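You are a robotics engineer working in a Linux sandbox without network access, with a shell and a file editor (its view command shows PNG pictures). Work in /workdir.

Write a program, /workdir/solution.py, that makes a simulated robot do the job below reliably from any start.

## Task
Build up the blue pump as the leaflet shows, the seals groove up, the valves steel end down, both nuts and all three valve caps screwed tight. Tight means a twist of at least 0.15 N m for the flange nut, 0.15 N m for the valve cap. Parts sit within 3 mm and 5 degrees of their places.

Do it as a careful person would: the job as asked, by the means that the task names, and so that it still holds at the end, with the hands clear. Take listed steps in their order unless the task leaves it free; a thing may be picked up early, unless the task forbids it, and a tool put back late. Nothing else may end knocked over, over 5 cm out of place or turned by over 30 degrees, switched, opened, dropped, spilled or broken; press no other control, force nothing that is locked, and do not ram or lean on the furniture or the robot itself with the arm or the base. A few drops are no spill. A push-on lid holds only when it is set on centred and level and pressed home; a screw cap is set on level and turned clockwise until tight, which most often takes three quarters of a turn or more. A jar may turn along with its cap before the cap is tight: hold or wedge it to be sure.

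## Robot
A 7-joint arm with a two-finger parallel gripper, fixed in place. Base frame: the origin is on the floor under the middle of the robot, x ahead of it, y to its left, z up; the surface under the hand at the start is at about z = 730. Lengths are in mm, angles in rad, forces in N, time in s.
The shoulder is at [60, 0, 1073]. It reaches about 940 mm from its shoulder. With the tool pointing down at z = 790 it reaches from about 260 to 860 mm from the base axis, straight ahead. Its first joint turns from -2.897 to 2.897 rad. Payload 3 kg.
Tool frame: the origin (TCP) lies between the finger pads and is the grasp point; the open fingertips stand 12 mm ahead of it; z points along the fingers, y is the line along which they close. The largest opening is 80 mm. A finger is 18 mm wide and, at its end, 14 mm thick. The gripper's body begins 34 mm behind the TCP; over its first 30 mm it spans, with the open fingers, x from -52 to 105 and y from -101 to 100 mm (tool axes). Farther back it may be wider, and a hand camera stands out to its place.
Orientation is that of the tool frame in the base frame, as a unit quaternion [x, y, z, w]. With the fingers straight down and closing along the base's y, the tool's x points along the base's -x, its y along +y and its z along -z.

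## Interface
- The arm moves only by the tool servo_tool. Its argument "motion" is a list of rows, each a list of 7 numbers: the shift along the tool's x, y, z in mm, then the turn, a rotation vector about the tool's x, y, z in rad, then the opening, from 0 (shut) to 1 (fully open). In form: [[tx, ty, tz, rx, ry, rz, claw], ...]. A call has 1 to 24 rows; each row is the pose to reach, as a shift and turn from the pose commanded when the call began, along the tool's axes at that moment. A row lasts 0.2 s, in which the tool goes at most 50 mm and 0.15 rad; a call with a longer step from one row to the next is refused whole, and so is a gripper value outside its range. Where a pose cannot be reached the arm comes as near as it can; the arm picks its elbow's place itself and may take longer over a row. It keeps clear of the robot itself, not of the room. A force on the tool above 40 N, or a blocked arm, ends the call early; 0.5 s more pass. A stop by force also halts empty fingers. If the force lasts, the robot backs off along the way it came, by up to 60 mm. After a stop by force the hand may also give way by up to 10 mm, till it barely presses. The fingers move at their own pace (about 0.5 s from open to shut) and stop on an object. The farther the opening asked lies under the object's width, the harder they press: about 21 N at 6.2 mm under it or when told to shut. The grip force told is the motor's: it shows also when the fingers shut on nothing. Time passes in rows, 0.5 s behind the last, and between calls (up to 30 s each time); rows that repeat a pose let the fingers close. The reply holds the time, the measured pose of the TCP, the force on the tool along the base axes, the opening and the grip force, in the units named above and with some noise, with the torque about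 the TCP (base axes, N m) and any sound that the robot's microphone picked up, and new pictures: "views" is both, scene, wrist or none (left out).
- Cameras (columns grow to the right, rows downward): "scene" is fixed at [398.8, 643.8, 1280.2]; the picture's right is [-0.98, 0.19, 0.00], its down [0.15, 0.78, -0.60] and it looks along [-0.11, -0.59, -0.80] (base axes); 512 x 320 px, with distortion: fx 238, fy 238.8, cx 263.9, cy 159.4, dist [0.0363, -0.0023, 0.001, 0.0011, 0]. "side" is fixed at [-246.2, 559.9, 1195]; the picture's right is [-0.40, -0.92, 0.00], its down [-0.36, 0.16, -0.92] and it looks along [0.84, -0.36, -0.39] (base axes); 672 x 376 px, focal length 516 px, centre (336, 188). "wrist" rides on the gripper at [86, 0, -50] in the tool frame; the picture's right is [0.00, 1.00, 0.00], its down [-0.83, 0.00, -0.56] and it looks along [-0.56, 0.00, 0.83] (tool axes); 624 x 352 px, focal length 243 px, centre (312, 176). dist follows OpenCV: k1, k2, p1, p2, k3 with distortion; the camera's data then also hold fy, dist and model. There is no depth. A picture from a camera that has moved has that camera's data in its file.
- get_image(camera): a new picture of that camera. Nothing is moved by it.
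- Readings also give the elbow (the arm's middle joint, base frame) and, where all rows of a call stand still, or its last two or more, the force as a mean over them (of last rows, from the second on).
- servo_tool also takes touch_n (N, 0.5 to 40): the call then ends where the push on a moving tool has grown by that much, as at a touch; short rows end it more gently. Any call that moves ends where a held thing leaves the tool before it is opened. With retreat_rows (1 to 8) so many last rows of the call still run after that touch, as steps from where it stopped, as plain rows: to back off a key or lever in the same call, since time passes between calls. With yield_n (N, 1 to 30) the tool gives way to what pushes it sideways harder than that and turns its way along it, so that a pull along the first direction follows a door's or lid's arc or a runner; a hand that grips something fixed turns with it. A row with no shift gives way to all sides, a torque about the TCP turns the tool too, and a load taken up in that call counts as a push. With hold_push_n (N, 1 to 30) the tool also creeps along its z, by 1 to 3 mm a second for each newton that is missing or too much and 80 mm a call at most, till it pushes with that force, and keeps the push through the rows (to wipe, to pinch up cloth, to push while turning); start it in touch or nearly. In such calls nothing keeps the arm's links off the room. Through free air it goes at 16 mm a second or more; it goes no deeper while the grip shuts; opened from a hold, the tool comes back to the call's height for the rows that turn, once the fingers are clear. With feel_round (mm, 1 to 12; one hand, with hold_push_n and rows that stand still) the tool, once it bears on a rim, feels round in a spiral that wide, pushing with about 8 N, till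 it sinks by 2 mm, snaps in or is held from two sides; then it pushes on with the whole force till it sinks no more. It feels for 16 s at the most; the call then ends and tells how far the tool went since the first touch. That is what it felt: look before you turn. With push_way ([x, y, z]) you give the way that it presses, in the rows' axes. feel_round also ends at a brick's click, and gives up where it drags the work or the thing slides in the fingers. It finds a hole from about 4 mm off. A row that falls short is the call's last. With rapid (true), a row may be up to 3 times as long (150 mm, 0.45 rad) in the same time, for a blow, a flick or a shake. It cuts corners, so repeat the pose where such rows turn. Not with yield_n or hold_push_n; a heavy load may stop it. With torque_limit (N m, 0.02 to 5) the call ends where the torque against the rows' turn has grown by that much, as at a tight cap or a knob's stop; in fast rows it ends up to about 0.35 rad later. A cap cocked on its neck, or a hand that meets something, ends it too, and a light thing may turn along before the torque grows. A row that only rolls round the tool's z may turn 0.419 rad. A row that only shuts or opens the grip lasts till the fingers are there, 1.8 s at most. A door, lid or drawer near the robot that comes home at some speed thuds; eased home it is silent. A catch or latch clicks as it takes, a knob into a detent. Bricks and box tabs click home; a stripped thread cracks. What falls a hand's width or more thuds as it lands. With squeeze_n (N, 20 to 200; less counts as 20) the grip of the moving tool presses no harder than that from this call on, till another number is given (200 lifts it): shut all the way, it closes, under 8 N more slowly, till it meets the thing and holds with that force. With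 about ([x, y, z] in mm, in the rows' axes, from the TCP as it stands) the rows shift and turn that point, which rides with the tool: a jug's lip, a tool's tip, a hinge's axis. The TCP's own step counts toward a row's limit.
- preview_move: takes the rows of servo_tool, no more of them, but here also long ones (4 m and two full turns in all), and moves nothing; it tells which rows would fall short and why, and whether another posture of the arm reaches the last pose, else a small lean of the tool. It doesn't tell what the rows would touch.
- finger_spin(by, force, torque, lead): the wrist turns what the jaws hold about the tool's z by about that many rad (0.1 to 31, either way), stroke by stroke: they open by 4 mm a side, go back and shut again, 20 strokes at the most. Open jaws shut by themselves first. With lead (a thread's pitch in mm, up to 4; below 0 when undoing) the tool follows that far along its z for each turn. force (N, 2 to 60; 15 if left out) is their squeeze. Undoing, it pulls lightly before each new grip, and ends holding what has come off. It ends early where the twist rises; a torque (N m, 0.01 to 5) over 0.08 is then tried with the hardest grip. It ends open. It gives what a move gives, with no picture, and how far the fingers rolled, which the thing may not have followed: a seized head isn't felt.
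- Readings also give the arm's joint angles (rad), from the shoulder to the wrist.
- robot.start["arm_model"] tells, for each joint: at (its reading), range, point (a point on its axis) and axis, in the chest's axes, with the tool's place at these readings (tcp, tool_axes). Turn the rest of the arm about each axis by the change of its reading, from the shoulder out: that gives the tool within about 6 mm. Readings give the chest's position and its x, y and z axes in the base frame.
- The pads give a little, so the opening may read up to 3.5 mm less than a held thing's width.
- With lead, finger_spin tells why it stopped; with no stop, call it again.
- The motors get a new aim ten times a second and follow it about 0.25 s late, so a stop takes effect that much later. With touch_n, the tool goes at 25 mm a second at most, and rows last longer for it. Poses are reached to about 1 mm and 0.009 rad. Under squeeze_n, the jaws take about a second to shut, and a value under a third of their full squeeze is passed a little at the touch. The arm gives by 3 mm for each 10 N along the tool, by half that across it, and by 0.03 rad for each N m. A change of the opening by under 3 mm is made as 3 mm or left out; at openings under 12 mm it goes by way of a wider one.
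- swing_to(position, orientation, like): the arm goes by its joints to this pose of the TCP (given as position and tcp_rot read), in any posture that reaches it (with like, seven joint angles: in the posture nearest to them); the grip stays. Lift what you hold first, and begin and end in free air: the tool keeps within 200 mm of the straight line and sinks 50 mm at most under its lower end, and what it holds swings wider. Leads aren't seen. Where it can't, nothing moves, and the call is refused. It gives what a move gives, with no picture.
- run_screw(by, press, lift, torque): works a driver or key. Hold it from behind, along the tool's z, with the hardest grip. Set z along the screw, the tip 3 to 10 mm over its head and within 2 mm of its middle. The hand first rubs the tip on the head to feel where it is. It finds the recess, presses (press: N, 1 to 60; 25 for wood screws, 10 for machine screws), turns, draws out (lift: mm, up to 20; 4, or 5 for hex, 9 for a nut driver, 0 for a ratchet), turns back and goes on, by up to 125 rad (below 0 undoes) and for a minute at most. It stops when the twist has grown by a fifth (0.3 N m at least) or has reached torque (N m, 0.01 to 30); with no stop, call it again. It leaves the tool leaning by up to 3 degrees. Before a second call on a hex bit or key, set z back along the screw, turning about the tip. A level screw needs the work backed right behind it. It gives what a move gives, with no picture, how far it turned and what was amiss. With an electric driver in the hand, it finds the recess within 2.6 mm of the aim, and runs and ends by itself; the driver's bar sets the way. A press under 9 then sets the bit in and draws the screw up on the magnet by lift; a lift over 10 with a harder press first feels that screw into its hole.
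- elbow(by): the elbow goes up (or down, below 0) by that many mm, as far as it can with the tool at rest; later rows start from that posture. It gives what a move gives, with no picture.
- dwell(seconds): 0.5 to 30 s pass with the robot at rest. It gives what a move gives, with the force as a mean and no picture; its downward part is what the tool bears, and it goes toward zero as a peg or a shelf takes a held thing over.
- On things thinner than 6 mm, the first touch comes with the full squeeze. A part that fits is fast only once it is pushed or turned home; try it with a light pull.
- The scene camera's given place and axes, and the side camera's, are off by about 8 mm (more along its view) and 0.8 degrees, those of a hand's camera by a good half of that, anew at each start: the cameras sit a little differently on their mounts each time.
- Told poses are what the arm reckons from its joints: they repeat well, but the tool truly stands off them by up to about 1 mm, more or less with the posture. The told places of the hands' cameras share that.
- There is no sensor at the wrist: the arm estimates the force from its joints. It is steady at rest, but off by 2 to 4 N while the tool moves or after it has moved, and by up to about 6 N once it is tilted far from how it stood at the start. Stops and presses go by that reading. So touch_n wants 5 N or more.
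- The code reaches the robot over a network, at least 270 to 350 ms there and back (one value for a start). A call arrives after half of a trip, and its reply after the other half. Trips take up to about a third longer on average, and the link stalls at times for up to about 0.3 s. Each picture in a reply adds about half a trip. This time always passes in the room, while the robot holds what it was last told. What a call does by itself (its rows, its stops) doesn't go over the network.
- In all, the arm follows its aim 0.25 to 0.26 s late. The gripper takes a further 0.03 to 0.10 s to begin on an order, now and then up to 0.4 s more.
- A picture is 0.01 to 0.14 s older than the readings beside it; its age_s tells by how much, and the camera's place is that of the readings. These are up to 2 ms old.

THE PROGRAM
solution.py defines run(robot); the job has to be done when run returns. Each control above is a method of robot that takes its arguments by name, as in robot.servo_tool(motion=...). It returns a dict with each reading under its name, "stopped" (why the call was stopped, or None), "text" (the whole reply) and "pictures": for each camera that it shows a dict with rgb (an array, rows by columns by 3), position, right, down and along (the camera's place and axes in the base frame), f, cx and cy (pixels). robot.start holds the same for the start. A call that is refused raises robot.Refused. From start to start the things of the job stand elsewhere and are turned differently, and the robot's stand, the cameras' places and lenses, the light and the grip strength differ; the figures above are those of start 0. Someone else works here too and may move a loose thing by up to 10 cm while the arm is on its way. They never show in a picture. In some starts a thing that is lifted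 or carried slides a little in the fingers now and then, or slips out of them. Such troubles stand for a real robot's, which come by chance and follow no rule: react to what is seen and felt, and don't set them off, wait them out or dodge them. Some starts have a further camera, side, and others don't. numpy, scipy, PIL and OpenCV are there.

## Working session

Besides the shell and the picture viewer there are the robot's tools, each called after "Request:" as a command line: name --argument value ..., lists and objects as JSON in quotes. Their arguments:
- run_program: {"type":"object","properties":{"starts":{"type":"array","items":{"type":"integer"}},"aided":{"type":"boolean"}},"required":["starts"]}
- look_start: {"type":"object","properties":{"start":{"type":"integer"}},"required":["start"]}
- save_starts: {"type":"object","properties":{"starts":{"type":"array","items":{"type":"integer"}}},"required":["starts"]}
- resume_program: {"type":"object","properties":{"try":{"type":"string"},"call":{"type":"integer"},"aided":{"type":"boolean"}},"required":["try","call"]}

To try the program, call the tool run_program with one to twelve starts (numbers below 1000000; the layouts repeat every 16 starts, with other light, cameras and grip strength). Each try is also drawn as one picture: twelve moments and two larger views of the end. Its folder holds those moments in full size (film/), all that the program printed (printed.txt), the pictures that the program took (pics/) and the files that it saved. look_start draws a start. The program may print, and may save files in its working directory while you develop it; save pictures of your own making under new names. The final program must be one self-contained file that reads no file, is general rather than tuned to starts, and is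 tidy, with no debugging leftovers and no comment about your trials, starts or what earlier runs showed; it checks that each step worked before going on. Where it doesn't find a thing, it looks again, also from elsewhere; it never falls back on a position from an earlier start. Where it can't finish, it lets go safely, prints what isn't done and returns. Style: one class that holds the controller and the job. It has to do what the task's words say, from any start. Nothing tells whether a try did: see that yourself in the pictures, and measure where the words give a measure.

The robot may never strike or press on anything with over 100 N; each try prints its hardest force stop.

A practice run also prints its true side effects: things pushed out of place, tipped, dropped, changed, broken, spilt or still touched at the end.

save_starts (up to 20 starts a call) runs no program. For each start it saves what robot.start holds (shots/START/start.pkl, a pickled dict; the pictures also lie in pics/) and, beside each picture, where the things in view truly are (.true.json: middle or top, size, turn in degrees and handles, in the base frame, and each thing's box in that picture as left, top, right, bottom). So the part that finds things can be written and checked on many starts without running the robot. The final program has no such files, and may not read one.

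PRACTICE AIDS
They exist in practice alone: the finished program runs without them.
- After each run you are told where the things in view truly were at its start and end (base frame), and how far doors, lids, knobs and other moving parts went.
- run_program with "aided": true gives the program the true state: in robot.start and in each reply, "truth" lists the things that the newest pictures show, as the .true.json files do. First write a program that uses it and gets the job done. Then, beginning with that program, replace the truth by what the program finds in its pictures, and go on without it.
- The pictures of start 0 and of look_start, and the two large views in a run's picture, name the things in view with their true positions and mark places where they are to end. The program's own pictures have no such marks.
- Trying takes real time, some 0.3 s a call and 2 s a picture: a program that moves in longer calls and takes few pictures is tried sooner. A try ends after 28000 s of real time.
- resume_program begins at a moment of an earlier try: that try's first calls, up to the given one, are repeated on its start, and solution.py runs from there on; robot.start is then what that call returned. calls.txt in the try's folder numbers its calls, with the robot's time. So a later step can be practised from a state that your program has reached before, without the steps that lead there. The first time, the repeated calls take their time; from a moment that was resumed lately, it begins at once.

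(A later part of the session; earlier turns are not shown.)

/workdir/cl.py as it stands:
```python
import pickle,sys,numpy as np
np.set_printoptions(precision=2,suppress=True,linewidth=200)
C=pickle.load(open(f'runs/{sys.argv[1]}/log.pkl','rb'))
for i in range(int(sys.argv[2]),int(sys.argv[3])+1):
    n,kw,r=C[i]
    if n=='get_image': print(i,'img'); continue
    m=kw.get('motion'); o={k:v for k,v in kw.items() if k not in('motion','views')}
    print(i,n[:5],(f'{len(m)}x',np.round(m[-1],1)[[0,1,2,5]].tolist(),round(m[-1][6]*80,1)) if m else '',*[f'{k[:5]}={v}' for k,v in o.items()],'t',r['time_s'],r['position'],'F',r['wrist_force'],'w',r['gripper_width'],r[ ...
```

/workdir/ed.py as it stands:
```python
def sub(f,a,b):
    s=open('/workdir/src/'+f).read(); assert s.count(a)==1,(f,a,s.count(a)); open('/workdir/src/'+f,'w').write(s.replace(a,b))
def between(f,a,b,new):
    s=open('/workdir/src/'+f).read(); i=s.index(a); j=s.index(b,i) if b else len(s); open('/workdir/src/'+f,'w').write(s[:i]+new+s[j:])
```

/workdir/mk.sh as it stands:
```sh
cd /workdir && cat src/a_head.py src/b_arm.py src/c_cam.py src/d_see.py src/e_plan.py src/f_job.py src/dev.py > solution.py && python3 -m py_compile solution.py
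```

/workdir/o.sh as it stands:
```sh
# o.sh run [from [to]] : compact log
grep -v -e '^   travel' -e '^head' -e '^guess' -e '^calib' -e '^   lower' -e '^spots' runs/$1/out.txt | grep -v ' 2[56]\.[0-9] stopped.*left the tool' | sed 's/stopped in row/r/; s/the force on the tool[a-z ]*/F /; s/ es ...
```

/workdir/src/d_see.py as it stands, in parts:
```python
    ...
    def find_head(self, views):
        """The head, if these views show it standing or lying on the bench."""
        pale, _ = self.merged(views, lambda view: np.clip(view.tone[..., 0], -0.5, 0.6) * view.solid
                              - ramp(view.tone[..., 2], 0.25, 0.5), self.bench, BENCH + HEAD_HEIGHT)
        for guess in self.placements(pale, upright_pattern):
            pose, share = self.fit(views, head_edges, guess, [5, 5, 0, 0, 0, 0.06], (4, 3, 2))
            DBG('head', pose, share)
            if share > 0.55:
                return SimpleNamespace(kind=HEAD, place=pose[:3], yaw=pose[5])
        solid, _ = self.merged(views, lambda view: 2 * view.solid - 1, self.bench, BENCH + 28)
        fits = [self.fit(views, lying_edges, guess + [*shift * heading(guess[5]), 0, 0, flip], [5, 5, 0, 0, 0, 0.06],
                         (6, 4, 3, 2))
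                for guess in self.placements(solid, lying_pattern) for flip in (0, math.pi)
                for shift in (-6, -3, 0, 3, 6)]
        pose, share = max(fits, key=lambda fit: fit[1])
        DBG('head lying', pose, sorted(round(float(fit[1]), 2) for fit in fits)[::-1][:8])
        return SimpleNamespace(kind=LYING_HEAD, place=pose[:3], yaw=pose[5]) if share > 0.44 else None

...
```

Request:
run_program --starts '[16,17,18,19,21,23]' --aided true

```text
start 16: the program crashed; ended at 507 s after 318 calls; force stops 0; side effects: tp head on the floor; picture: runs/046_start16/film.png
truly, at the start (base frame, mm): alloy pump head middle [457.0, 164.0, 755.0], turned -46.0 degrees; hollow dowel middle [700.0, 425.0, 736.0], turned 68.0 degrees; hollow dowel middle [496.0, 572.0, 736.0], turned 25.0 degrees; seal retainer middle [376.0, 527.0, 735.0], turned 139.0 degrees; cup seal middle [410.0, 332.0, 734.0], turned 84.0 degrees; cage valve middle [583.0, 69.0, 742.0], turned 85.0 degrees; seal retainer middle [649.0, 455.0, 735.0], turned -154.0 degrees; cup seal middle [449.0, 431.0, 734.0], turned -127.0 degrees; cage valve middle [576.0, 180.0, 742.0], turned -40.0 degrees; seal retainer middle [467.0, 278.0, 735.0], turned -30.0 degrees; cup seal middle [534.0, 522.0, 734.0], turned -101.0 degrees; cage valve middle [717.0, 342.0, 742.0], turned 15.0 degrees; flange nut middle [750.0, 303.0, 737.0], turned 44.0 degrees; flange nut middle [771.0, 248.0, 737.0], turned -51.0 degrees; valve cap middle [613.0, 14.0, 739.0], turned 90.0 degrees; valve cap middle [689.0, 112.0, 739.0], turned -22.0 degrees
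truly, at the end (base frame, mm): alloy pump head middle [436.0, 145.0, 23.0], turned -51.0 degrees; hollow dowel middle [700.0, 425.0, 736.0], turned 68.0 degrees; hollow dowel middle [496.0, 572.0, 736.0], turned 25.0 degrees; seal retainer middle [376.0, 527.0, 735.0], turned 139.0 degrees; cup seal middle [410.0, 332.0, 734.0], turned 84.0 degrees; cage valve middle [583.0, 69.0, 742.0], turned 85.0 degrees; seal retainer middle [649.0, 455.0, 735.0], turned -154.0 degrees; cup seal middle [449.0, 431.0, 734.0], turned -127.0 degrees; cage valve middle [576.0, 180.0, 742.0], turned -40.0 degrees; seal retainer middle [467.0, 278.0, 735.0], turned -30.0 degrees; cup seal middle [534.0, 522.0, 734.0], turned -101.0 degrees; cage valve middle [717.0, 342.0, 742.0], turned 15.0 degrees; flange nut middle [750.0, 303.0, 737.0], turned 44.0 degrees; flange nut middle [771.0, 248.0, 737.0], turned -51.0 degrees; valve cap middle [613.0, 14.0, 739.0], turned 90.0 degrees; valve cap middle [689.0, 112.0, 739.0], turned -22.0 degrees
Traceback (most recent call last):
  File "solution.py", line 1455, in run
    try: _run(_L)
         ~~~~^^^^
  File "solution.py", line 1471, in _run
    job=PumpBuilder(robot); BEGIN(job); DEV(job)
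                                        ~~~^^^^^
  File "solution.py", line 1476, in DEV
    job.fetch(HEAD)
    ~~~~~~~~~^^^^^^
  File "solution.py", line 1192, in fetch
    raise RuntimeError(f'no {kind.name} could be picked up')
RuntimeError: no head could be picked up

start 17: the program ran to its end; ended at 319 s after 225 calls; force stops 0; side effects: none; picture: runs/046_start17/film.png
truly, at the start (base frame, mm): alloy pump head middle [484.0, -130.0, 755.0], turned 79.0 degrees; hollow dowel middle [572.0, 179.0, 736.0], turned 87.0 degrees; hollow dowel middle [471.0, 6.0, 736.0], turned -151.0 degrees; seal retainer middle [492.0, 94.0, 735.0], turned -165.0 degrees; cup seal middle [397.0, -13.0, 734.0], turned -1.0 degrees; cage valve middle [637.0, -318.0, 742.0], turned -132.0 degrees; seal retainer middle [400.0, 221.0, 735.0], turned -44.0 degrees; cup seal middle [713.0, 252.0, 734.0], turned 155.0 degrees; cage valve middle [661.0, -228.0, 742.0], turned -175.0 degrees; seal retainer middle [685.0, 79.0, 735.0], turned 40.0 degrees; cup seal middle [618.0, 194.0, 734.0], turned 13.0 degrees; cage valve middle [706.0, -166.0, 742.0], turned -68.0 degrees; flange nut middle [775.0, -242.0, 737.0], turned -50.0 degrees; flange nut middle [705.0, -10.0, 737.0], turned -148.0 degrees; valve cap middle [489.0, -274.0, 739.0], turned 167.0 degrees; valve cap middle [609.0, -255.0, 739.0], turned -133.0 degrees
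truly, at the end (base frame, mm): alloy pump head middle [411.0, -176.0, 755.0], turned 90.0 degrees; hollow dowel middle [572.0, 179.0, 736.0], turned 87.0 degrees; hollow dowel middle [471.0, 6.0, 736.0], turned -151.0 degrees; seal retainer middle [492.0, 94.0, 735.0], turned -165.0 degrees; cup seal middle [397.0, -13.0, 734.0], turned -1.0 degrees; seal retainer middle [400.0, 221.0, 735.0], turned -44.0 degrees; cup seal middle [713.0, 252.0, 734.0], turned 155.0 degrees; cage valve middle [661.0, -228.0, 742.0], turned -175.0 degrees; seal retainer middle [685.0, 79.0, 735.0], turned 40.0 degrees; cup seal middle [618.0, 194.0, 734.0], turned 13.0 degrees; cage valve middle [706.0, -166.0, 742.0], turned -68.0 degrees; flange nut middle [775.0, -242.0, 737.0], turned -50.0 degrees; flange nut middle [705.0, -10.0, 737.0], turned -148.0 degrees; valve cap middle [489.0, -274.0, 739.0], turned 167.0 degrees; valve cap middle [700.0, -62.0, 739.0], turned -178.0 degrees; brass jet middle [535.0, 251.0, 740.0], turned -90.0 degrees

start 18: the program crashed; ended at 547 s after 343 calls; force stops 0; side effects: tp valve0 on the floor; picture: runs/046_start18/film.png
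truly, at the start (base frame, mm): alloy pump head middle [336.0, -422.0, 755.0], turned 62.0 degrees; hollow dowel middle [620.0, -505.0, 736.0], turned 34.0 degrees; hollow dowel middle [441.0, -273.0, 736.0], turned -43.0 degrees; seal retainer middle [444.0, -600.0, 735.0], turned -122.0 degrees; cup seal middle [475.0, -147.0, 734.0], turned 62.0 degrees; cage valve middle [239.0, -390.0, 742.0], turned -163.0 degrees; seal retainer middle [723.0, -527.0, 735.0], turned -122.0 degrees; cup seal middle [559.0, -478.0, 734.0], turned 42.0 degrees; cage valve middle [233.0, -630.0, 742.0], turned -140.0 degrees; seal retainer middle [496.0, -523.0, 735.0], turned 70.0 degrees; cup seal middle [582.0, -411.0, 734.0], turned -46.0 degrees; cage valve middle [327.0, -689.0, 742.0], turned -80.0 degrees; flange nut middle [517.0, -592.0, 737.0], turned -62.0 degrees; flange nut middle [142.0, -692.0, 737.0], turned 78.0 degrees; valve cap middle [305.0, -328.0, 739.0], turned 5.0 degrees; valve cap middle [235.0, -717.0, 739.0], turned 170.0 degrees
truly, at the end (base frame, mm): alloy pump head middle [189.0, -377.0, 754.0], turned 46.0 degrees; hollow dowel middle [620.0, -505.0, 736.0], turned 34.0 degrees; hollow dowel middle [441.0, -273.0, 736.0], turned -43.0 degrees; seal retainer middle [444.0, -600.0, 735.0], turned -122.0 degrees; cup seal middle [475.0, -147.0, 734.0], turned 62.0 degrees; cage valve middle [100.0, -292.0, 12.0], turned 166.0 degrees; seal retainer middle [723.0, -527.0, 735.0], turned -122.0 degrees; cup seal middle [559.0, -478.0, 734.0], turned 42.0 degrees; cage valve middle [233.0, -630.0, 742.0], turned -140.0 degrees; seal retainer middle [496.0, -523.0, 735.0], turned 70.0 degrees; cup seal middle [582.0, -411.0, 734.0], turned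 -46.0 degrees; cage valve middle [327.0, -689.0, 742.0], turned -80.0 degrees; flange nut middle [517.0, -592.0, 737.0], turned -62.0 degrees; flange nut middle [142.0, -692.0, 737.0], turned 78.0 degrees; valve cap middle [305.0, -328.0, 739.0], turned 5.0 degrees; valve cap middle [235.0, -717.0, 739.0], turned 170.0 degrees
Traceback (most recent call last):
  File "solution.py", line 1455, in run
    try: _run(_L)
         ~~~~^^^^
  File "solution.py", line 1471, in _run
    job=PumpBuilder(robot); BEGIN(job); DEV(job)
                                        ~~~^^^^^
  File "solution.py", line 1476, in DEV
    job.fetch(HEAD)
    ~~~~~~~~~^^^^^^
  File "solution.py", line 1192, in fetch
    raise RuntimeError(f'no {kind.name} could be picked up')
RuntimeError: no head could be picked up

start 19: the program crashed; ended at 551 s after 323 calls; force stops 0; side effects: tp head on the floor; picture: runs/046_start19/film.png
truly, at the start (base frame, mm): alloy pump head middle [390.0, 189.0, 755.0], turned 149.0 degrees; hollow dowel middle [621.0, 352.0, 736.0], turned -18.0 degrees; hollow dowel middle [565.0, 392.0, 736.0], turned -132.0 degrees; seal retainer middle [292.0, 361.0, 735.0], turned 112.0 degrees; cup seal middle [218.0, 385.0, 734.0], turned -40.0 degrees; cage valve middle [579.0, 123.0, 742.0], turned -60.0 degrees; seal retainer middle [534.0, 460.0, 735.0], turned 120.0 degrees; cup seal middle [388.0, 434.0, 734.0], turned 52.0 degrees; cage valve middle [560.0, 166.0, 742.0], turned -34.0 degrees; seal retainer middle [421.0, 498.0, 735.0], turned -174.0 degrees; cup seal middle [432.0, 617.0, 734.0], turned 57.0 degrees; cage valve middle [671.0, 277.0, 742.0], turned -24.0 degrees; flange nut middle [762.0, 246.0, 737.0],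 turned 129.0 degrees; flange nut middle [606.0, 435.0, 737.0], turned -133.0 degrees; valve cap middle [479.0, 65.0, 739.0], turned -70.0 degrees; valve cap middle [499.0, 217.0, 739.0], turned -134.0 degrees
truly, at the end (base frame, mm): alloy pump head middle [234.0, -117.0, 57.0], turned 6.0 degrees; hollow dowel middle [621.0, 352.0, 736.0], turned -18.0 degrees; hollow dowel middle [565.0, 392.0, 736.0], turned -132.0 degrees; seal retainer middle [292.0, 361.0, 735.0], turned 112.0 degrees; cup seal middle [218.0, 385.0, 734.0], turned -40.0 degrees; cage valve middle [579.0, 123.0, 742.0], turned -60.0 degrees; seal retainer middle [534.0, 460.0, 735.0], turned 120.0 degrees; cup seal middle [388.0, 434.0, 734.0], turned 52.0 degrees; cage valve middle [560.0, 166.0, 742.0], turned -34.0 degrees; seal retainer middle [421.0, 498.0, 735.0], turned -174.0 degrees; cup seal middle [432.0, 617.0, 734.0], turned 57.0 degrees; cage valve middle [671.0, 277.0, 742.0], turned -24.0 degrees; flange nut middle [762.0, 246.0, 737.0], turned 129.0 degrees; flange nut middle [606.0, 435.0, 737.0], turned -133.0 degrees; valve cap middle [479.0, 65.0, 739.0], turned -70.0 degrees; valve cap middle [499.0, 217.0, 739.0], turned -134.0 degrees
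Traceback (most recent call last):
  File "solution.py", line 1455, in run
    try: _run(_L)
         ~~~~^^^^
  File "solution.py", line 1471, in _run
    job=PumpBuilder(robot); BEGIN(job); DEV(job)
                                        ~~~^^^^^
  File "solution.py", line 1476, in DEV
    job.fetch(HEAD)
    ~~~~~~~~~^^^^^^
  File "solution.py", line 1192, in fetch
    raise RuntimeError(f'no {kind.name} could be picked up')
RuntimeError: no head could be picked up

start 21: the program crashed; ended at 570 s after 352 calls; force stops 0; side effects: none; picture: runs/046_start21/film.png
truly, at the start (base frame, mm): alloy pump head middle [490.0, -95.0, 755.0], turned -75.0 degrees; hollow dowel middle [468.0, 138.0, 736.0], turned -140.0 degrees; hollow dowel middle [404.0, -21.0, 736.0], turned -105.0 degrees; seal retainer middle [702.0, -211.0, 735.0], turned 141.0 degrees; cup seal middle [417.0, 94.0, 734.0], turned 137.0 degrees; cage valve middle [515.0, -381.0, 742.0], turned -74.0 degrees; seal retainer middle [397.0, 34.0, 735.0], turned -119.0 degrees; cup seal middle [678.0, -89.0, 734.0], turned 15.0 degrees; cage valve middle [582.0, -378.0, 742.0], turned -93.0 degrees; seal retainer middle [557.0, 104.0, 735.0], turned -111.0 degrees; cup seal middle [649.0, -8.0, 734.0], turned -89.0 degrees; cage valve middle [533.0, -344.0, 742.0], turned 151.0 degrees; flange nut middle [681.0, -286.0, 737.0], turned -27.0 degrees; flange nut middle [697.0, -383.0, 737.0], turned 79.0 degrees; valve cap middle [416.0, -366.0, 739.0], turned 51.0 degrees; valve cap middle [639.0, -387.0, 739.0], turned -73.0 degrees
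truly, at the end (base frame, mm): alloy pump head middle [350.0, -171.0, 754.0], turned -85.0 degrees; hollow dowel middle [468.0, 138.0, 736.0], turned -140.0 degrees; hollow dowel middle [404.0, -21.0, 736.0], turned -105.0 degrees; seal retainer middle [702.0, -211.0, 735.0], turned 141.0 degrees; cup seal middle [417.0, 94.0, 734.0], turned 137.0 degrees; cage valve middle [515.0, -381.0, 742.0], turned -74.0 degrees; seal retainer middle [397.0, 34.0, 735.0], turned -119.0 degrees; cup seal middle [678.0, -89.0, 734.0], turned 15.0 degrees; cage valve middle [582.0, -378.0, 742.0], turned -93.0 degrees; seal retainer middle [557.0, 104.0, 735.0], turned -111.0 degrees; cup seal middle [649.0, -8.0, 734.0], turned -89.0 degrees; cage valve middle [533.0, -344.0, 742.0], turned 151.0 degrees; flange nut middle [681.0, -286.0, 737.0], turned -27.0 degrees; flange nut middle [697.0, -383.0, 737.0], turned 79.0 degrees; valve cap middle [416.0, -366.0, 739.0], turned 51.0 degrees; valve cap middle [639.0, -387.0, 739.0], turned -73.0 degrees
Traceback (most recent call last):
  File "solution.py", line 1455, in run
    try: _run(_L)
         ~~~~^^^^
  File "solution.py", line 1471, in _run
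    job=PumpBuilder(robot); BEGIN(job); DEV(job)
                                        ~~~^^^^^
  File "solution.py", line 1476, in DEV
    job.fetch(HEAD)
    ~~~~~~~~~^^^^^^
  File "solution.py", line 1192, in fetch
    raise RuntimeError(f'no {kind.name} could be picked up')
RuntimeError: no head could be picked up

start 23: the program ran to its end; ended at 413 s after 271 calls; force stops 0; side effects: none; picture: runs/046_start23/film.png
truly, at the start (base frame, mm): alloy pump head middle [366.0, -81.0, 755.0], turned -101.0 degrees; hollow dowel middle [657.0, -182.0, 736.0], turned -29.0 degrees; hollow dowel middle [479.0, 179.0, 736.0], turned 80.0 degrees; seal retainer middle [368.0, 172.0, 735.0], turned -3.0 degrees; cup seal middle [429.0, 161.0, 734.0], turned -139.0 degrees; cage valve middle [339.0, -262.0, 742.0], turned 15.0 degrees; seal retainer middle [312.0, 165.0, 735.0], turned 145.0 degrees; cup seal middle [594.0, -133.0, 734.0], turned -108.0 degrees; cage valve middle [490.0, -262.0, 742.0], turned 50.0 degrees; seal retainer middle [505.0, 103.0, 735.0], turned 130.0 degrees; cup seal middle [597.0, 229.0, 734.0], turned 106.0 degrees; cage valve middle [579.0, -84.0, 742.0], turned 38.0 degrees; flange nut middle [539.0, -340.0, 737.0], turned 16.0 degrees; flange nut middle [651.0, -126.0, 737.0], turned -61.0 degrees; valve cap middle [284.0, -113.0, 739.0], turned -77.0 degrees; valve cap middle [391.0, -308.0, 739.0], turned -57.0 degrees
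truly, at the end (base frame, mm): alloy pump head middle [372.0, -71.0, 755.0], turned -90.0 degrees; hollow dowel middle [657.0, -182.0, 736.0], turned -29.0 degrees; hollow dowel middle [479.0, 179.0, 736.0], turned 80.0 degrees; seal retainer middle [368.0, 172.0, 735.0], turned -3.0 degrees; cup seal middle [429.0, 161.0, 734.0], turned -139.0 degrees; cage valve middle [339.0, -262.0, 742.0], turned 15.0 degrees; seal retainer middle [312.0, 165.0, 735.0], turned 145.0 degrees; cup seal middle [594.0, -133.0, 734.0], turned -108.0 degrees; seal retainer middle [505.0, 103.0, 735.0], turned 130.0 degrees; cup seal middle [597.0, 229.0, 734.0], turned 106.0 degrees; cage valve middle [579.0, -84.0, 742.0], turned 38.0 degrees; flange nut middle [651.0, -126.0, 737.0], turned -61.0 degrees; valve cap middle [278.0, -111.0, 739.0], turned -77.0 degrees; valve cap middle [391.0, -308.0, 739.0], turned -57.0 degrees; valve cap middle [624.0, -68.0, 739.0], turned -14.0 degrees; brass jet middle [435.0, 251.0, 740.0], turned -90.0 degrees
```

```bash
cd /workdir; for s in 16 17 18 19 21 23; do echo == $s; W=125 sh o.sh 046_start$s | grep -v -e '^things' -e '^  down' -e 'inhand shut' -e '^  shut' -e refind | cut -c1-120 | head -24; done
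```

```text
== 16
pick 59 head [456.74 163.71] yaw 2.34 [0 0 0] 12
 down [-0.01 -0. 0.5 ] 
 shut [0.19 0.3 0.7 ] 47.4 36.4 
SQ80 47.4 35.6
SQ200 47.4 35.9
GOT 0 70 inhand got #70 w 47.4 f 35.9 tool [ 0.49 0.31 17.1 ] tilt 0 yaw -46.0
 !! sound 73 heard: thud, thud
 !! tilted 76 ('alloy pump head', 436, 145, 23, 85)
 dropped 76 [457.3 163.2 930.1] w 80.0 0.1 ([436, 145, 23], 85, [-3, 49])
wall 553.88 cpu 74.35
== 17
pick 59 head [ 484.28 -129.39] yaw 1.39 [-0.26 0. 0. ] 12
 down [-0.41 0.37 -0.3 ] 
 shut [0.19 0.17 0.8 ] 46.6 25.9 
aside 73 [ 401.57 -168.02 730. ] 1.57 12
 inhand aside #80 w 46.4 f 26.2 tool [-0.11 3.27 16.72] tilt 1 yaw 90.0
pick 86 head [ 401.9 -168.7] yaw 1.57 [0 0 0] 12
 down [0.43 0.06 0.5 ] 
 shut [ 0.23 0.06 -0.1 ] 47.3 26.2 
SQ80 47.3 26.3
SQ200 47.3 26.2
GOT 0 101 inhand got #101 w 47.3 f 26.2 tool [ 1.14 0.3 16.79] tilt 0 yaw 90.0
 !! sound 104 heard: thud
 dropped 107 [ 404. -167.3 929.7] w 80.1 0.1 ([376, -169, 755], 0, [730, 779])
pick 134 head [ 377.22 -168.01] yaw 1.56 [0.26 0. 0. ] 6
 down [0.16 0.3 0.5 ] 
 shut [0.26 0.4 0.5 ] 46.4 25.8 
aside 144 [ 441.58 -171.95 730. ] 1.57 12
 inhand aside #149 w 46.4 f 25.5 tool [ 0.46 -2.68 22.58] tilt 1 yaw 90.0
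pick 155 head [ 441.3 -171.4] yaw 1.58 [0 0 0] 12
 down [ 0.09 -0.07 0.4 ] 
 shut [ 0.09 -0.07 0.3 ] 47.3 26.0 
GOT 1 166 inhand got #166 w 47.3 f 26.3 tool [ 0.05 0.2 16.8 ] tilt 0 yaw 90.0
 !! sound 169 heard: thud
 dropped 172 [ 438.6 -171.4 929.8] w 80.1 0.1 ([395, -171, 755], 0, [730, 779])
== 18
pick 59 head [ 336.21 -423.21] yaw 1.08 [-0.09 0. 0. ] 8.5
 down [-0.67 0.05 -0.3 ] 
 shut [ 0.03 0.15 -0.1 ] 47.3 24.0 
aside 73 [ 272.33 -467.95 730. ] 0.78 11.5
 inhand aside #77 w 47.3 f 23.8 tool [-1.08 1.39 16.03] tilt 0 yaw 45.0
pick 83 head [ 272.6 -467.6] yaw 0.78 [0 0 0] 10
 down [-0.27 -0.25 0.3 ] 
 shut [-0.57 0.05 0.4 ] 47.3 24.3 
SQ80 47.3 24.7
SQ200 47.3 23.8
GOT 0 95 inhand got #95 w 47.3 f 23.8 tool [-0.51 -0.46 16.5 ] tilt 0 yaw 45.0
 !! sound 98 heard: thud, thud, thud
 !! tilted 101 ('alloy pump head', 189, -377, 754, 180)
 dropped 101 [ 272.9 -468.1 930.1] w 80.1 0.0 ([189, -377, 754], 180, [730, 779])
wall 594.34 cpu 76.51
== 19
pick 59 head [388.73 190.02] yaw 2.61 [0 0 0] 12
 down [ 0.41 -0.02 0.2 ] 
 shut [ 0.31 -0.02 0.2 ] 47.5 31.3 
SQ80 47.5 30.9
SQ200 47.5 31.0
GOT 0 71 inhand got #71 w 47.5 f 31.0 tool [ 1.44 0.09 17.2 ] tilt 0 yaw 149.0
 !! sound 74 heard: thud, thud
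 !! tilted 77 ('alloy pump head', 230, -115, 58, 59)
 dropped 77 [389. 190. 930.2] w 80.0 0.1 ([230, -115, 58], 59, [-12, 128])
 !! tilted 88 ('alloy pump head', 231, -116, 58, 59)
 !! tilted 109 ('alloy pump head', 231, -116, 58, 60)
 !! tilted 163 ('alloy pump head', 232, -116, 58, 60)
 !! tilted 171 ('alloy pump head', 232, -116, 57, 61)
 !! tilted 215 ('alloy pump head', 232, -117, 57, 61)
 !! tilted 223 ('alloy pump head', 233, -117, 57, 61)
 !! tilted 225 ('alloy pump head', 233, -117, 57, 62)
 !! tilted 279 ('alloy pump head', 234, -117, 57, 62)
 !! tilted 282 ('alloy pump head', 234, -117, 57, 63)
pick 320 head [222.51 581.45] yaw 0.79 [0 0 0] 12
wall 661.53 cpu 78.77
== 21
pick 59 head [489.9 -95.75] yaw 1.84 [-0.26 0. 0. ] 10
 down [0.19 0.11 0. ] 
 shut [0.19 0.01 0.5 ] 46.6 27.0 
aside 73 [ 472.53 -170.68 730. ] 1.57 12
 inhand aside #81 w 46.6 f 26.7 tool [-0.7 3.26 17.66] tilt 1 yaw -90.0
pick 87 head [ 472.6 -170.8] yaw 1.57 [0 0 0] 10
 down [-0.22 0.11 0. ] 
 shut [0.08 0.11 0. ] 47.4 27.0 
SQ80 47.4 26.8
SQ200 47.4 27.0
GOT 0 104 inhand got #104 w 47.4 f 27.0 tool [ 0.09 0.3 16.2 ] tilt 0 yaw -90.0
 !! sound 107 heard: thud
 !! tilted 110 ('alloy pump head', 350, -171, 754, 180)
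 dropped 110 [ 474.7 -170.8 929.8] w 80.1 0.0 ([350, -171, 754], 180, [730, 779])
wall 592.96 cpu 73.21
== 23
pick 59 head [365.55 -81.44] yaw 1.38 [0 0 0] 11.5
 down [ 0.6 0.24 -0.4 ] 
 shut [-0.1 -0.16 -0.4 ] 47.2 25.2 
SQ80 47.2 25.2
SQ200 47.2 25.0
GOT 0 72 inhand got #72 w 47.2 f 25.0 tool [-0.66 -0.23 16.5 ] tilt 0 yaw -101.0
 !! sound 75 heard: thud
 !! tilted 78 ('alloy pump head', 301, -66, 764, 81)
 dropped 78 [365.6 -81.1 929.5] w 80.1 0.0 ([301, -66, 764], 81, [717, 811])
pick 105 head [302.39 -64.84] yaw 1.47 [0 0 0] 12
 !! reach 105 [307.9, -66.2, 904.6] [1.892, 1.724, -1.714, 3.03, 1.442, 1.728, -2.625]
 !! reach 106 [308.6, -66.8, 894.7] [1.895, 1.721, -1.665, 3.032, 1.489, 1.721, -2.621]
 !! reach 108 [309.1, -66.9, 884.6] [1.892, 1.723, -1.62, 3.03, 1.532, 1.726, -2.616]
 !! reach 109 [309.5, -65.9, 875.9] [1.904, 1.709, -1.58, 3.033, 1.569, 1.709, -2.608]
 !! reach 110 [309.8, -65.7, 864.7] [1.902, 1.573, -1.566, 3.032, 1.569, 1.578, -2.609]
 !! reach 112 [306.7, -63.3, 835.8] [1.88, 1.145, -1.538, 3.032, 1.548, 1.147, -2.609]
 down [-0.04 -0.08 0. ] 
 shut [-0.44 0.12 0.9 ] 50.0 24.7 
 !! tilted 117 ('alloy pump head', 301, -65, 764, 83)
tipping 119 namespace(position=array([338.17, 36.63, 778.82]), yaw=np.float64(1.828896414348235), lean=array([0.75, 0. ,
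 !! reach 119 [305.6, -62.3, 826.6] [1.864, 1.114, -1.494, 3.03, 1.59, 1.11, -2.623]
 !! tilted 124 ('alloy pump head', 329, 30, 788, 46)
 inhand tipping #124 w 49.0 f 25.1 tool [ 3.83 0.52 14.98] tilt 46 yaw -68.0
 !! tilted 131 ('alloy pump head', 333, 29, 753, 85)
```

```bash
cd /workdir; W=150 sh o.sh 046_start23 | grep -v -e '^things' -e 'down' -e 'reach' | sed -n 12,60p; grep -h '^head lying' runs/046_start{16,18,19,21}/out.txt | cut -c1-120 | awk 'NR%3==1'; python3 cl.py 046_start23 120 130
```

```text
 refind head [1.25 2.72] str 1 share 0.46 true [301, -66, 764] yaw -96.0 tilt 81 z [717, 811]
 shut [-0.44 0.12 0.9 ] 50.0 24.7 
 !! tilted 117 ('alloy pump head', 301, -65, 764, 83)
 inhand shut #117 w 50.0 f 24.7 tool [ 3.15 1.91 11.91] tilt 83 yaw -97.0
tipping 119 namespace(position=array([338.17, 36.63, 778.82]), yaw=np.float64(1.828896414348235), lean=array([0.75, 0. , 0. ]), opening=52, merit=np.f
 !! tilted 124 ('alloy pump head', 329, 30, 788, 46)
 inhand tipping #124 w 49.0 f 25.1 tool [ 3.83 0.52 14.98] tilt 46 yaw -68.0
 !! tilted 131 ('alloy pump head', 333, 29, 753, 85)
pick 155 head [333.78 28.28] yaw 1.87 [0 0 0] 12
 refind head [-0.9 1.76] str 1 share 0.55 true [333, 29, 753] yaw -73.0 tilt 85 z [727, 779]
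 shut [ 0.12 -0.05 0.1 ] 49.3 25.2 
 !! tilted 164 ('alloy pump head', 332, 29, 753, 86)
 inhand shut #164 w 49.3 f 25.2 tool [ 0.73 1.2 22.1 ] tilt 86 yaw -73.0
tipping 166 namespace(position=array([337.64, 36.49, 778.24]), yaw=np.float64(1.8293797522235722), lean=array([0.75, 0. , 0. ]), opening=52, merit=np.
 !! tilted 171 ('alloy pump head', 323, 31, 781, 47)
 inhand tipping #171 w 49.0 f 23.8 tool [ 1.33 -0.02 23.27] tilt 47 yaw -75.0
pick 202 head [345.02 37.26] yaw 1.83 [0 0 0] 12
 refind head [-0.61 0.36] str 1 share 0.84 true [344, 37, 755] yaw -75.0 tilt 0 z [730, 779]
 shut [-0.31 0.58 0.2 ] 47.2 25.2 
 inhand shut #216 w 47.2 f 25.2 tool [ 1.13 0.45 16.2 ] tilt 0 yaw -75.0
GOT 1 218 inhand got #218 w 47.2 f 25.4 tool [ 0.81 0.32 16. ] tilt 0 yaw -75.0
 !! sound 221 heard: thud
 dropped 224 [344.8 37.1 930.2] w 80.1 0.1 ([326, 31, 755], 0, [730, 779])
pick 251 head [326.04 30.49] yaw 1.85 [0 0 0] 12
 refind head [-0.38 0.36] str 1 share 0.85 true [326, 31, 755] yaw -74.0 tilt 0 z [730, 779]
 shut [ 0.24 0.65 -0.6 ] 47.2 24.5 
 inhand shut #260 w 47.2 f 24.5 tool [ 0.54 -0.02 15.4 ] tilt 0 yaw -74.0
GOT 2 262 inhand got #262 w 47.2 f 25.2 tool [ 0.65 0.32 16.4 ] tilt 0 yaw -74.0
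aside 263 [372.48 -70.5 730. ] 1.57 10
 inhand aside #266 w 47.2 f 24.8 tool [ 0.75 0.49 16.2 ] tilt 0 yaw -90.0
wall 470.65 cpu 28.92
head lying [187.32 343.79 730.     0.     0.     3.93] [0.4, 0.4, 0.39, 0.38, 0.38, 0.37, 0.37, 0.37]
head lying [293.56 584.95 730.     0.     0.    -0.79] [0.41, 0.4, 0.39, 0.37, 0.37, 0.37, 0.37, 0.37]
head lying [293.13 584.61 730.     0.     0.    -0.79] [0.39, 0.38, 0.38, 0.37, 0.37, 0.37, 0.37, 0.37]
head lying [ 656.08 -224.42  730.      0.      0.     -2.36] [0.31, 0.3, 0.28, 0.28, 0.28, 0.28, 0.28, 0.28]
head lying [ 655.59 -224.37  730.      0.      0.     -2.36] [0.29, 0.29, 0.28, 0.28, 0.28, 0.28, 0.27, 0.27]
head lying [ 655.07 -223.29  730.      0.      0.     -2.36] [0.33, 0.32, 0.29, 0.28, 0.28, 0.28, 0.28, 0.27]
head lying [220.26 583.91 730.     0.     0.    -0.78] [0.42, 0.39, 0.39, 0.38, 0.37, 0.37, 0.37, 0.37]
head lying [221.27 585.01 730.     0.     0.    -0.78] [0.42, 0.38, 0.38, 0.38, 0.38, 0.38, 0.38, 0.37]
head lying [219.69 583.29 730.     0.     0.    -0.79] [0.42, 0.38, 0.38, 0.38, 0.37, 0.37, 0.37, 0.37]
head lying [324.66 101.92 730.     0.     0.     3.14] [0.38, 0.37, 0.37, 0.37, 0.37, 0.35, 0.35, 0.35]
head lying [570.77 205.15 730.     0.     0.    -1.57] [0.39, 0.38, 0.36, 0.35, 0.34, 0.34, 0.34, 0.34]
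head lying [570.1  205.5  730.     0.     0.    -1.57] [0.36, 0.35, 0.35, 0.35, 0.35, 0.35, 0.34, 0.34]
120 servo ('9x', [-101.7, -22.3, -103.5, -0.3], 0.0) t 177.3 [337.7, 36.6, 930.7] F [-0.1, -1.1, -6.4] w 50.0 24.7 
121 servo ('6x', [-0.3, -89.6, 96.8, 0.0], 0.0) t 179.8 [337.4, 36.7, 798.9] F [1.1, -0.9, -6.0] w 49.0 25.0 
122 servo ('1x', [0.2, -0.4, -0.3, -0.0], 0.0) t 180.8 [338.3, 36.1, 798.3] F [1.1, -0.7, -6.7] w 49.0 24.8 
123 servo ('1x', [-0.4, 0.2, -0.3, -0.0], 0.0) t 181.7 [338.2, 36.5, 798.6] F [1.9, -1.7, -5.8] w 49.0 25.1 
124 img
125 servo ('12x', [-0.2, -15.5, 16.7, 0.0], 0.0) touch=6 t 185.4 [338.2, 36.3, 779.5] F [1.3, -1.2, -2.7] w 49.0 24.6 row 12: the force on the tool changed b
126 servo ('2x', [-0.0, -2.5, 2.7, -0.0], 0.0) touch=6 t 186.7 [338.1, 36.7, 779.5] F [0.7, -1.6, -4.3] w 49.0 25.0 row 2: the force on the tool changed by
127 servo ('20x', [0.0, -23.1, -31.0, 0.0], 52.0) t 191.5 [374.8, 46.7, 786.6] F [0.5, -1.7, 1.2] w 51.8 0.1 
128 servo ('5x', [-0.1, 62.2, -129.2, -0.0], 52.0) t 193.3 [374.1, 46.1, 930.5] F [1.1, -0.3, -0.8] w 51.8 0.1 
129 servo ('17x', [130.7, -34.9, -16.5, 1.8], 52.0) t 197.5 [446.1, -69.9, 930.2] F [0.1, 0.7, 1.3] w 51.8 0.0 
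130 servo ('5x', [81.8, -185.6, 1.1, 0.0], 0.0) t 199.3 [363.5, -255.9, 930.1] F [0.9, 0.5, 1.3] w 0.0 16.2 
```

View /workdir/runs/046_start21/film.png

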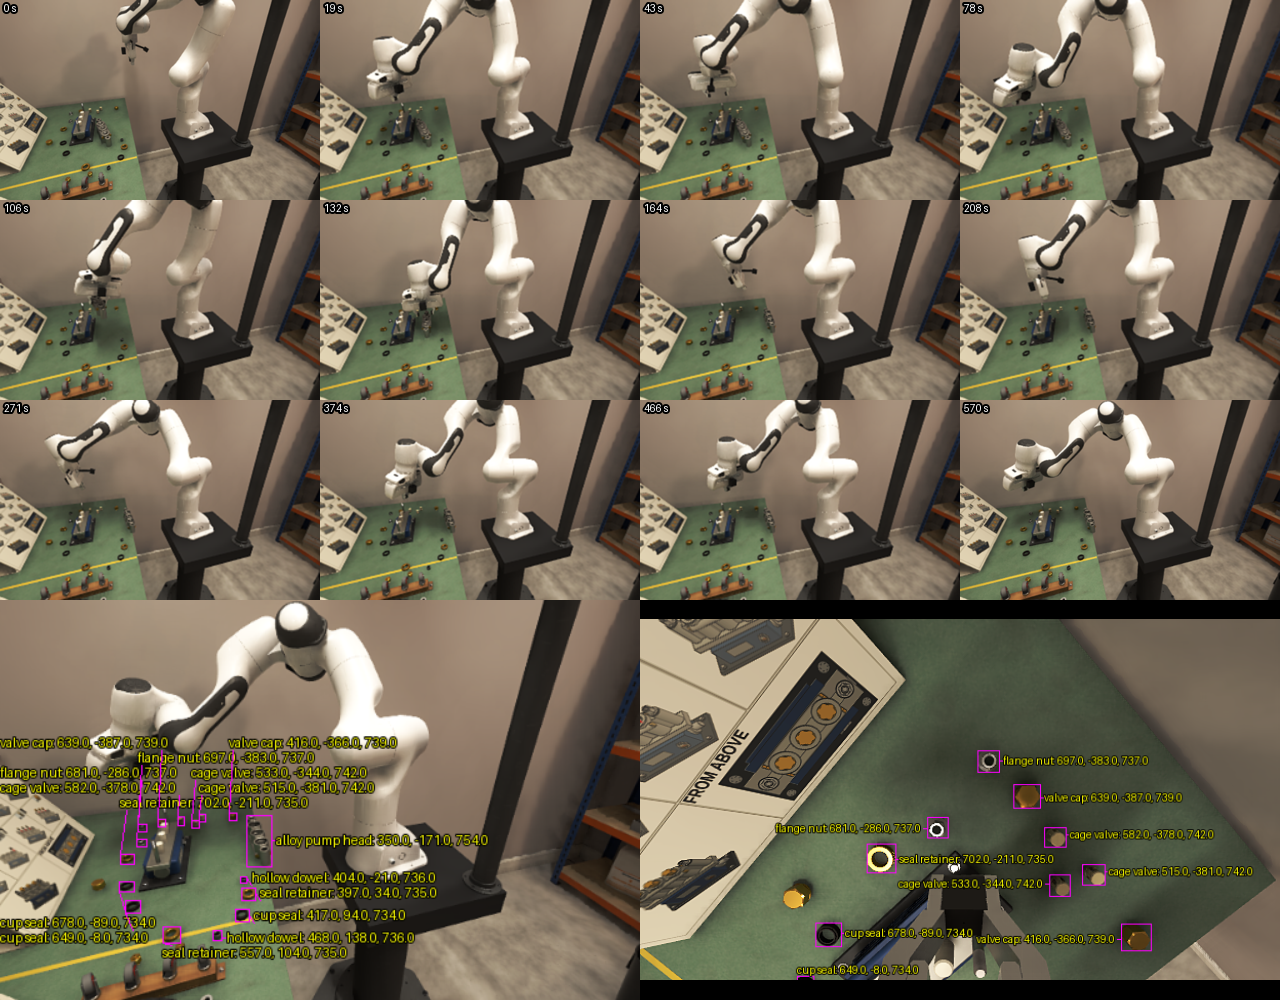

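```bash
cd /workdir; grep -h '^head lying' runs/046_start23/out.txt | cut -c1-120; python3 - <<'E'
from ed import *
sub('d_see.py',"if share > 0.44 else None","if share > 0.45 else None")
E
sed -i "s/-e '^spots' runs/-e '^spots' -e '^   spin' runs/" o.sh; sh mk.sh
```

```text
head lying [302.39 -64.84 730.     0.     0.     3.04] [0.5, 0.48, 0.46, 0.46, 0.45, 0.45, 0.45, 0.45]
head lying [333.78  28.28 730.     0.     0.     3.44] [0.62, 0.61, 0.58, 0.54, 0.52, 0.52, 0.52, 0.49]
```

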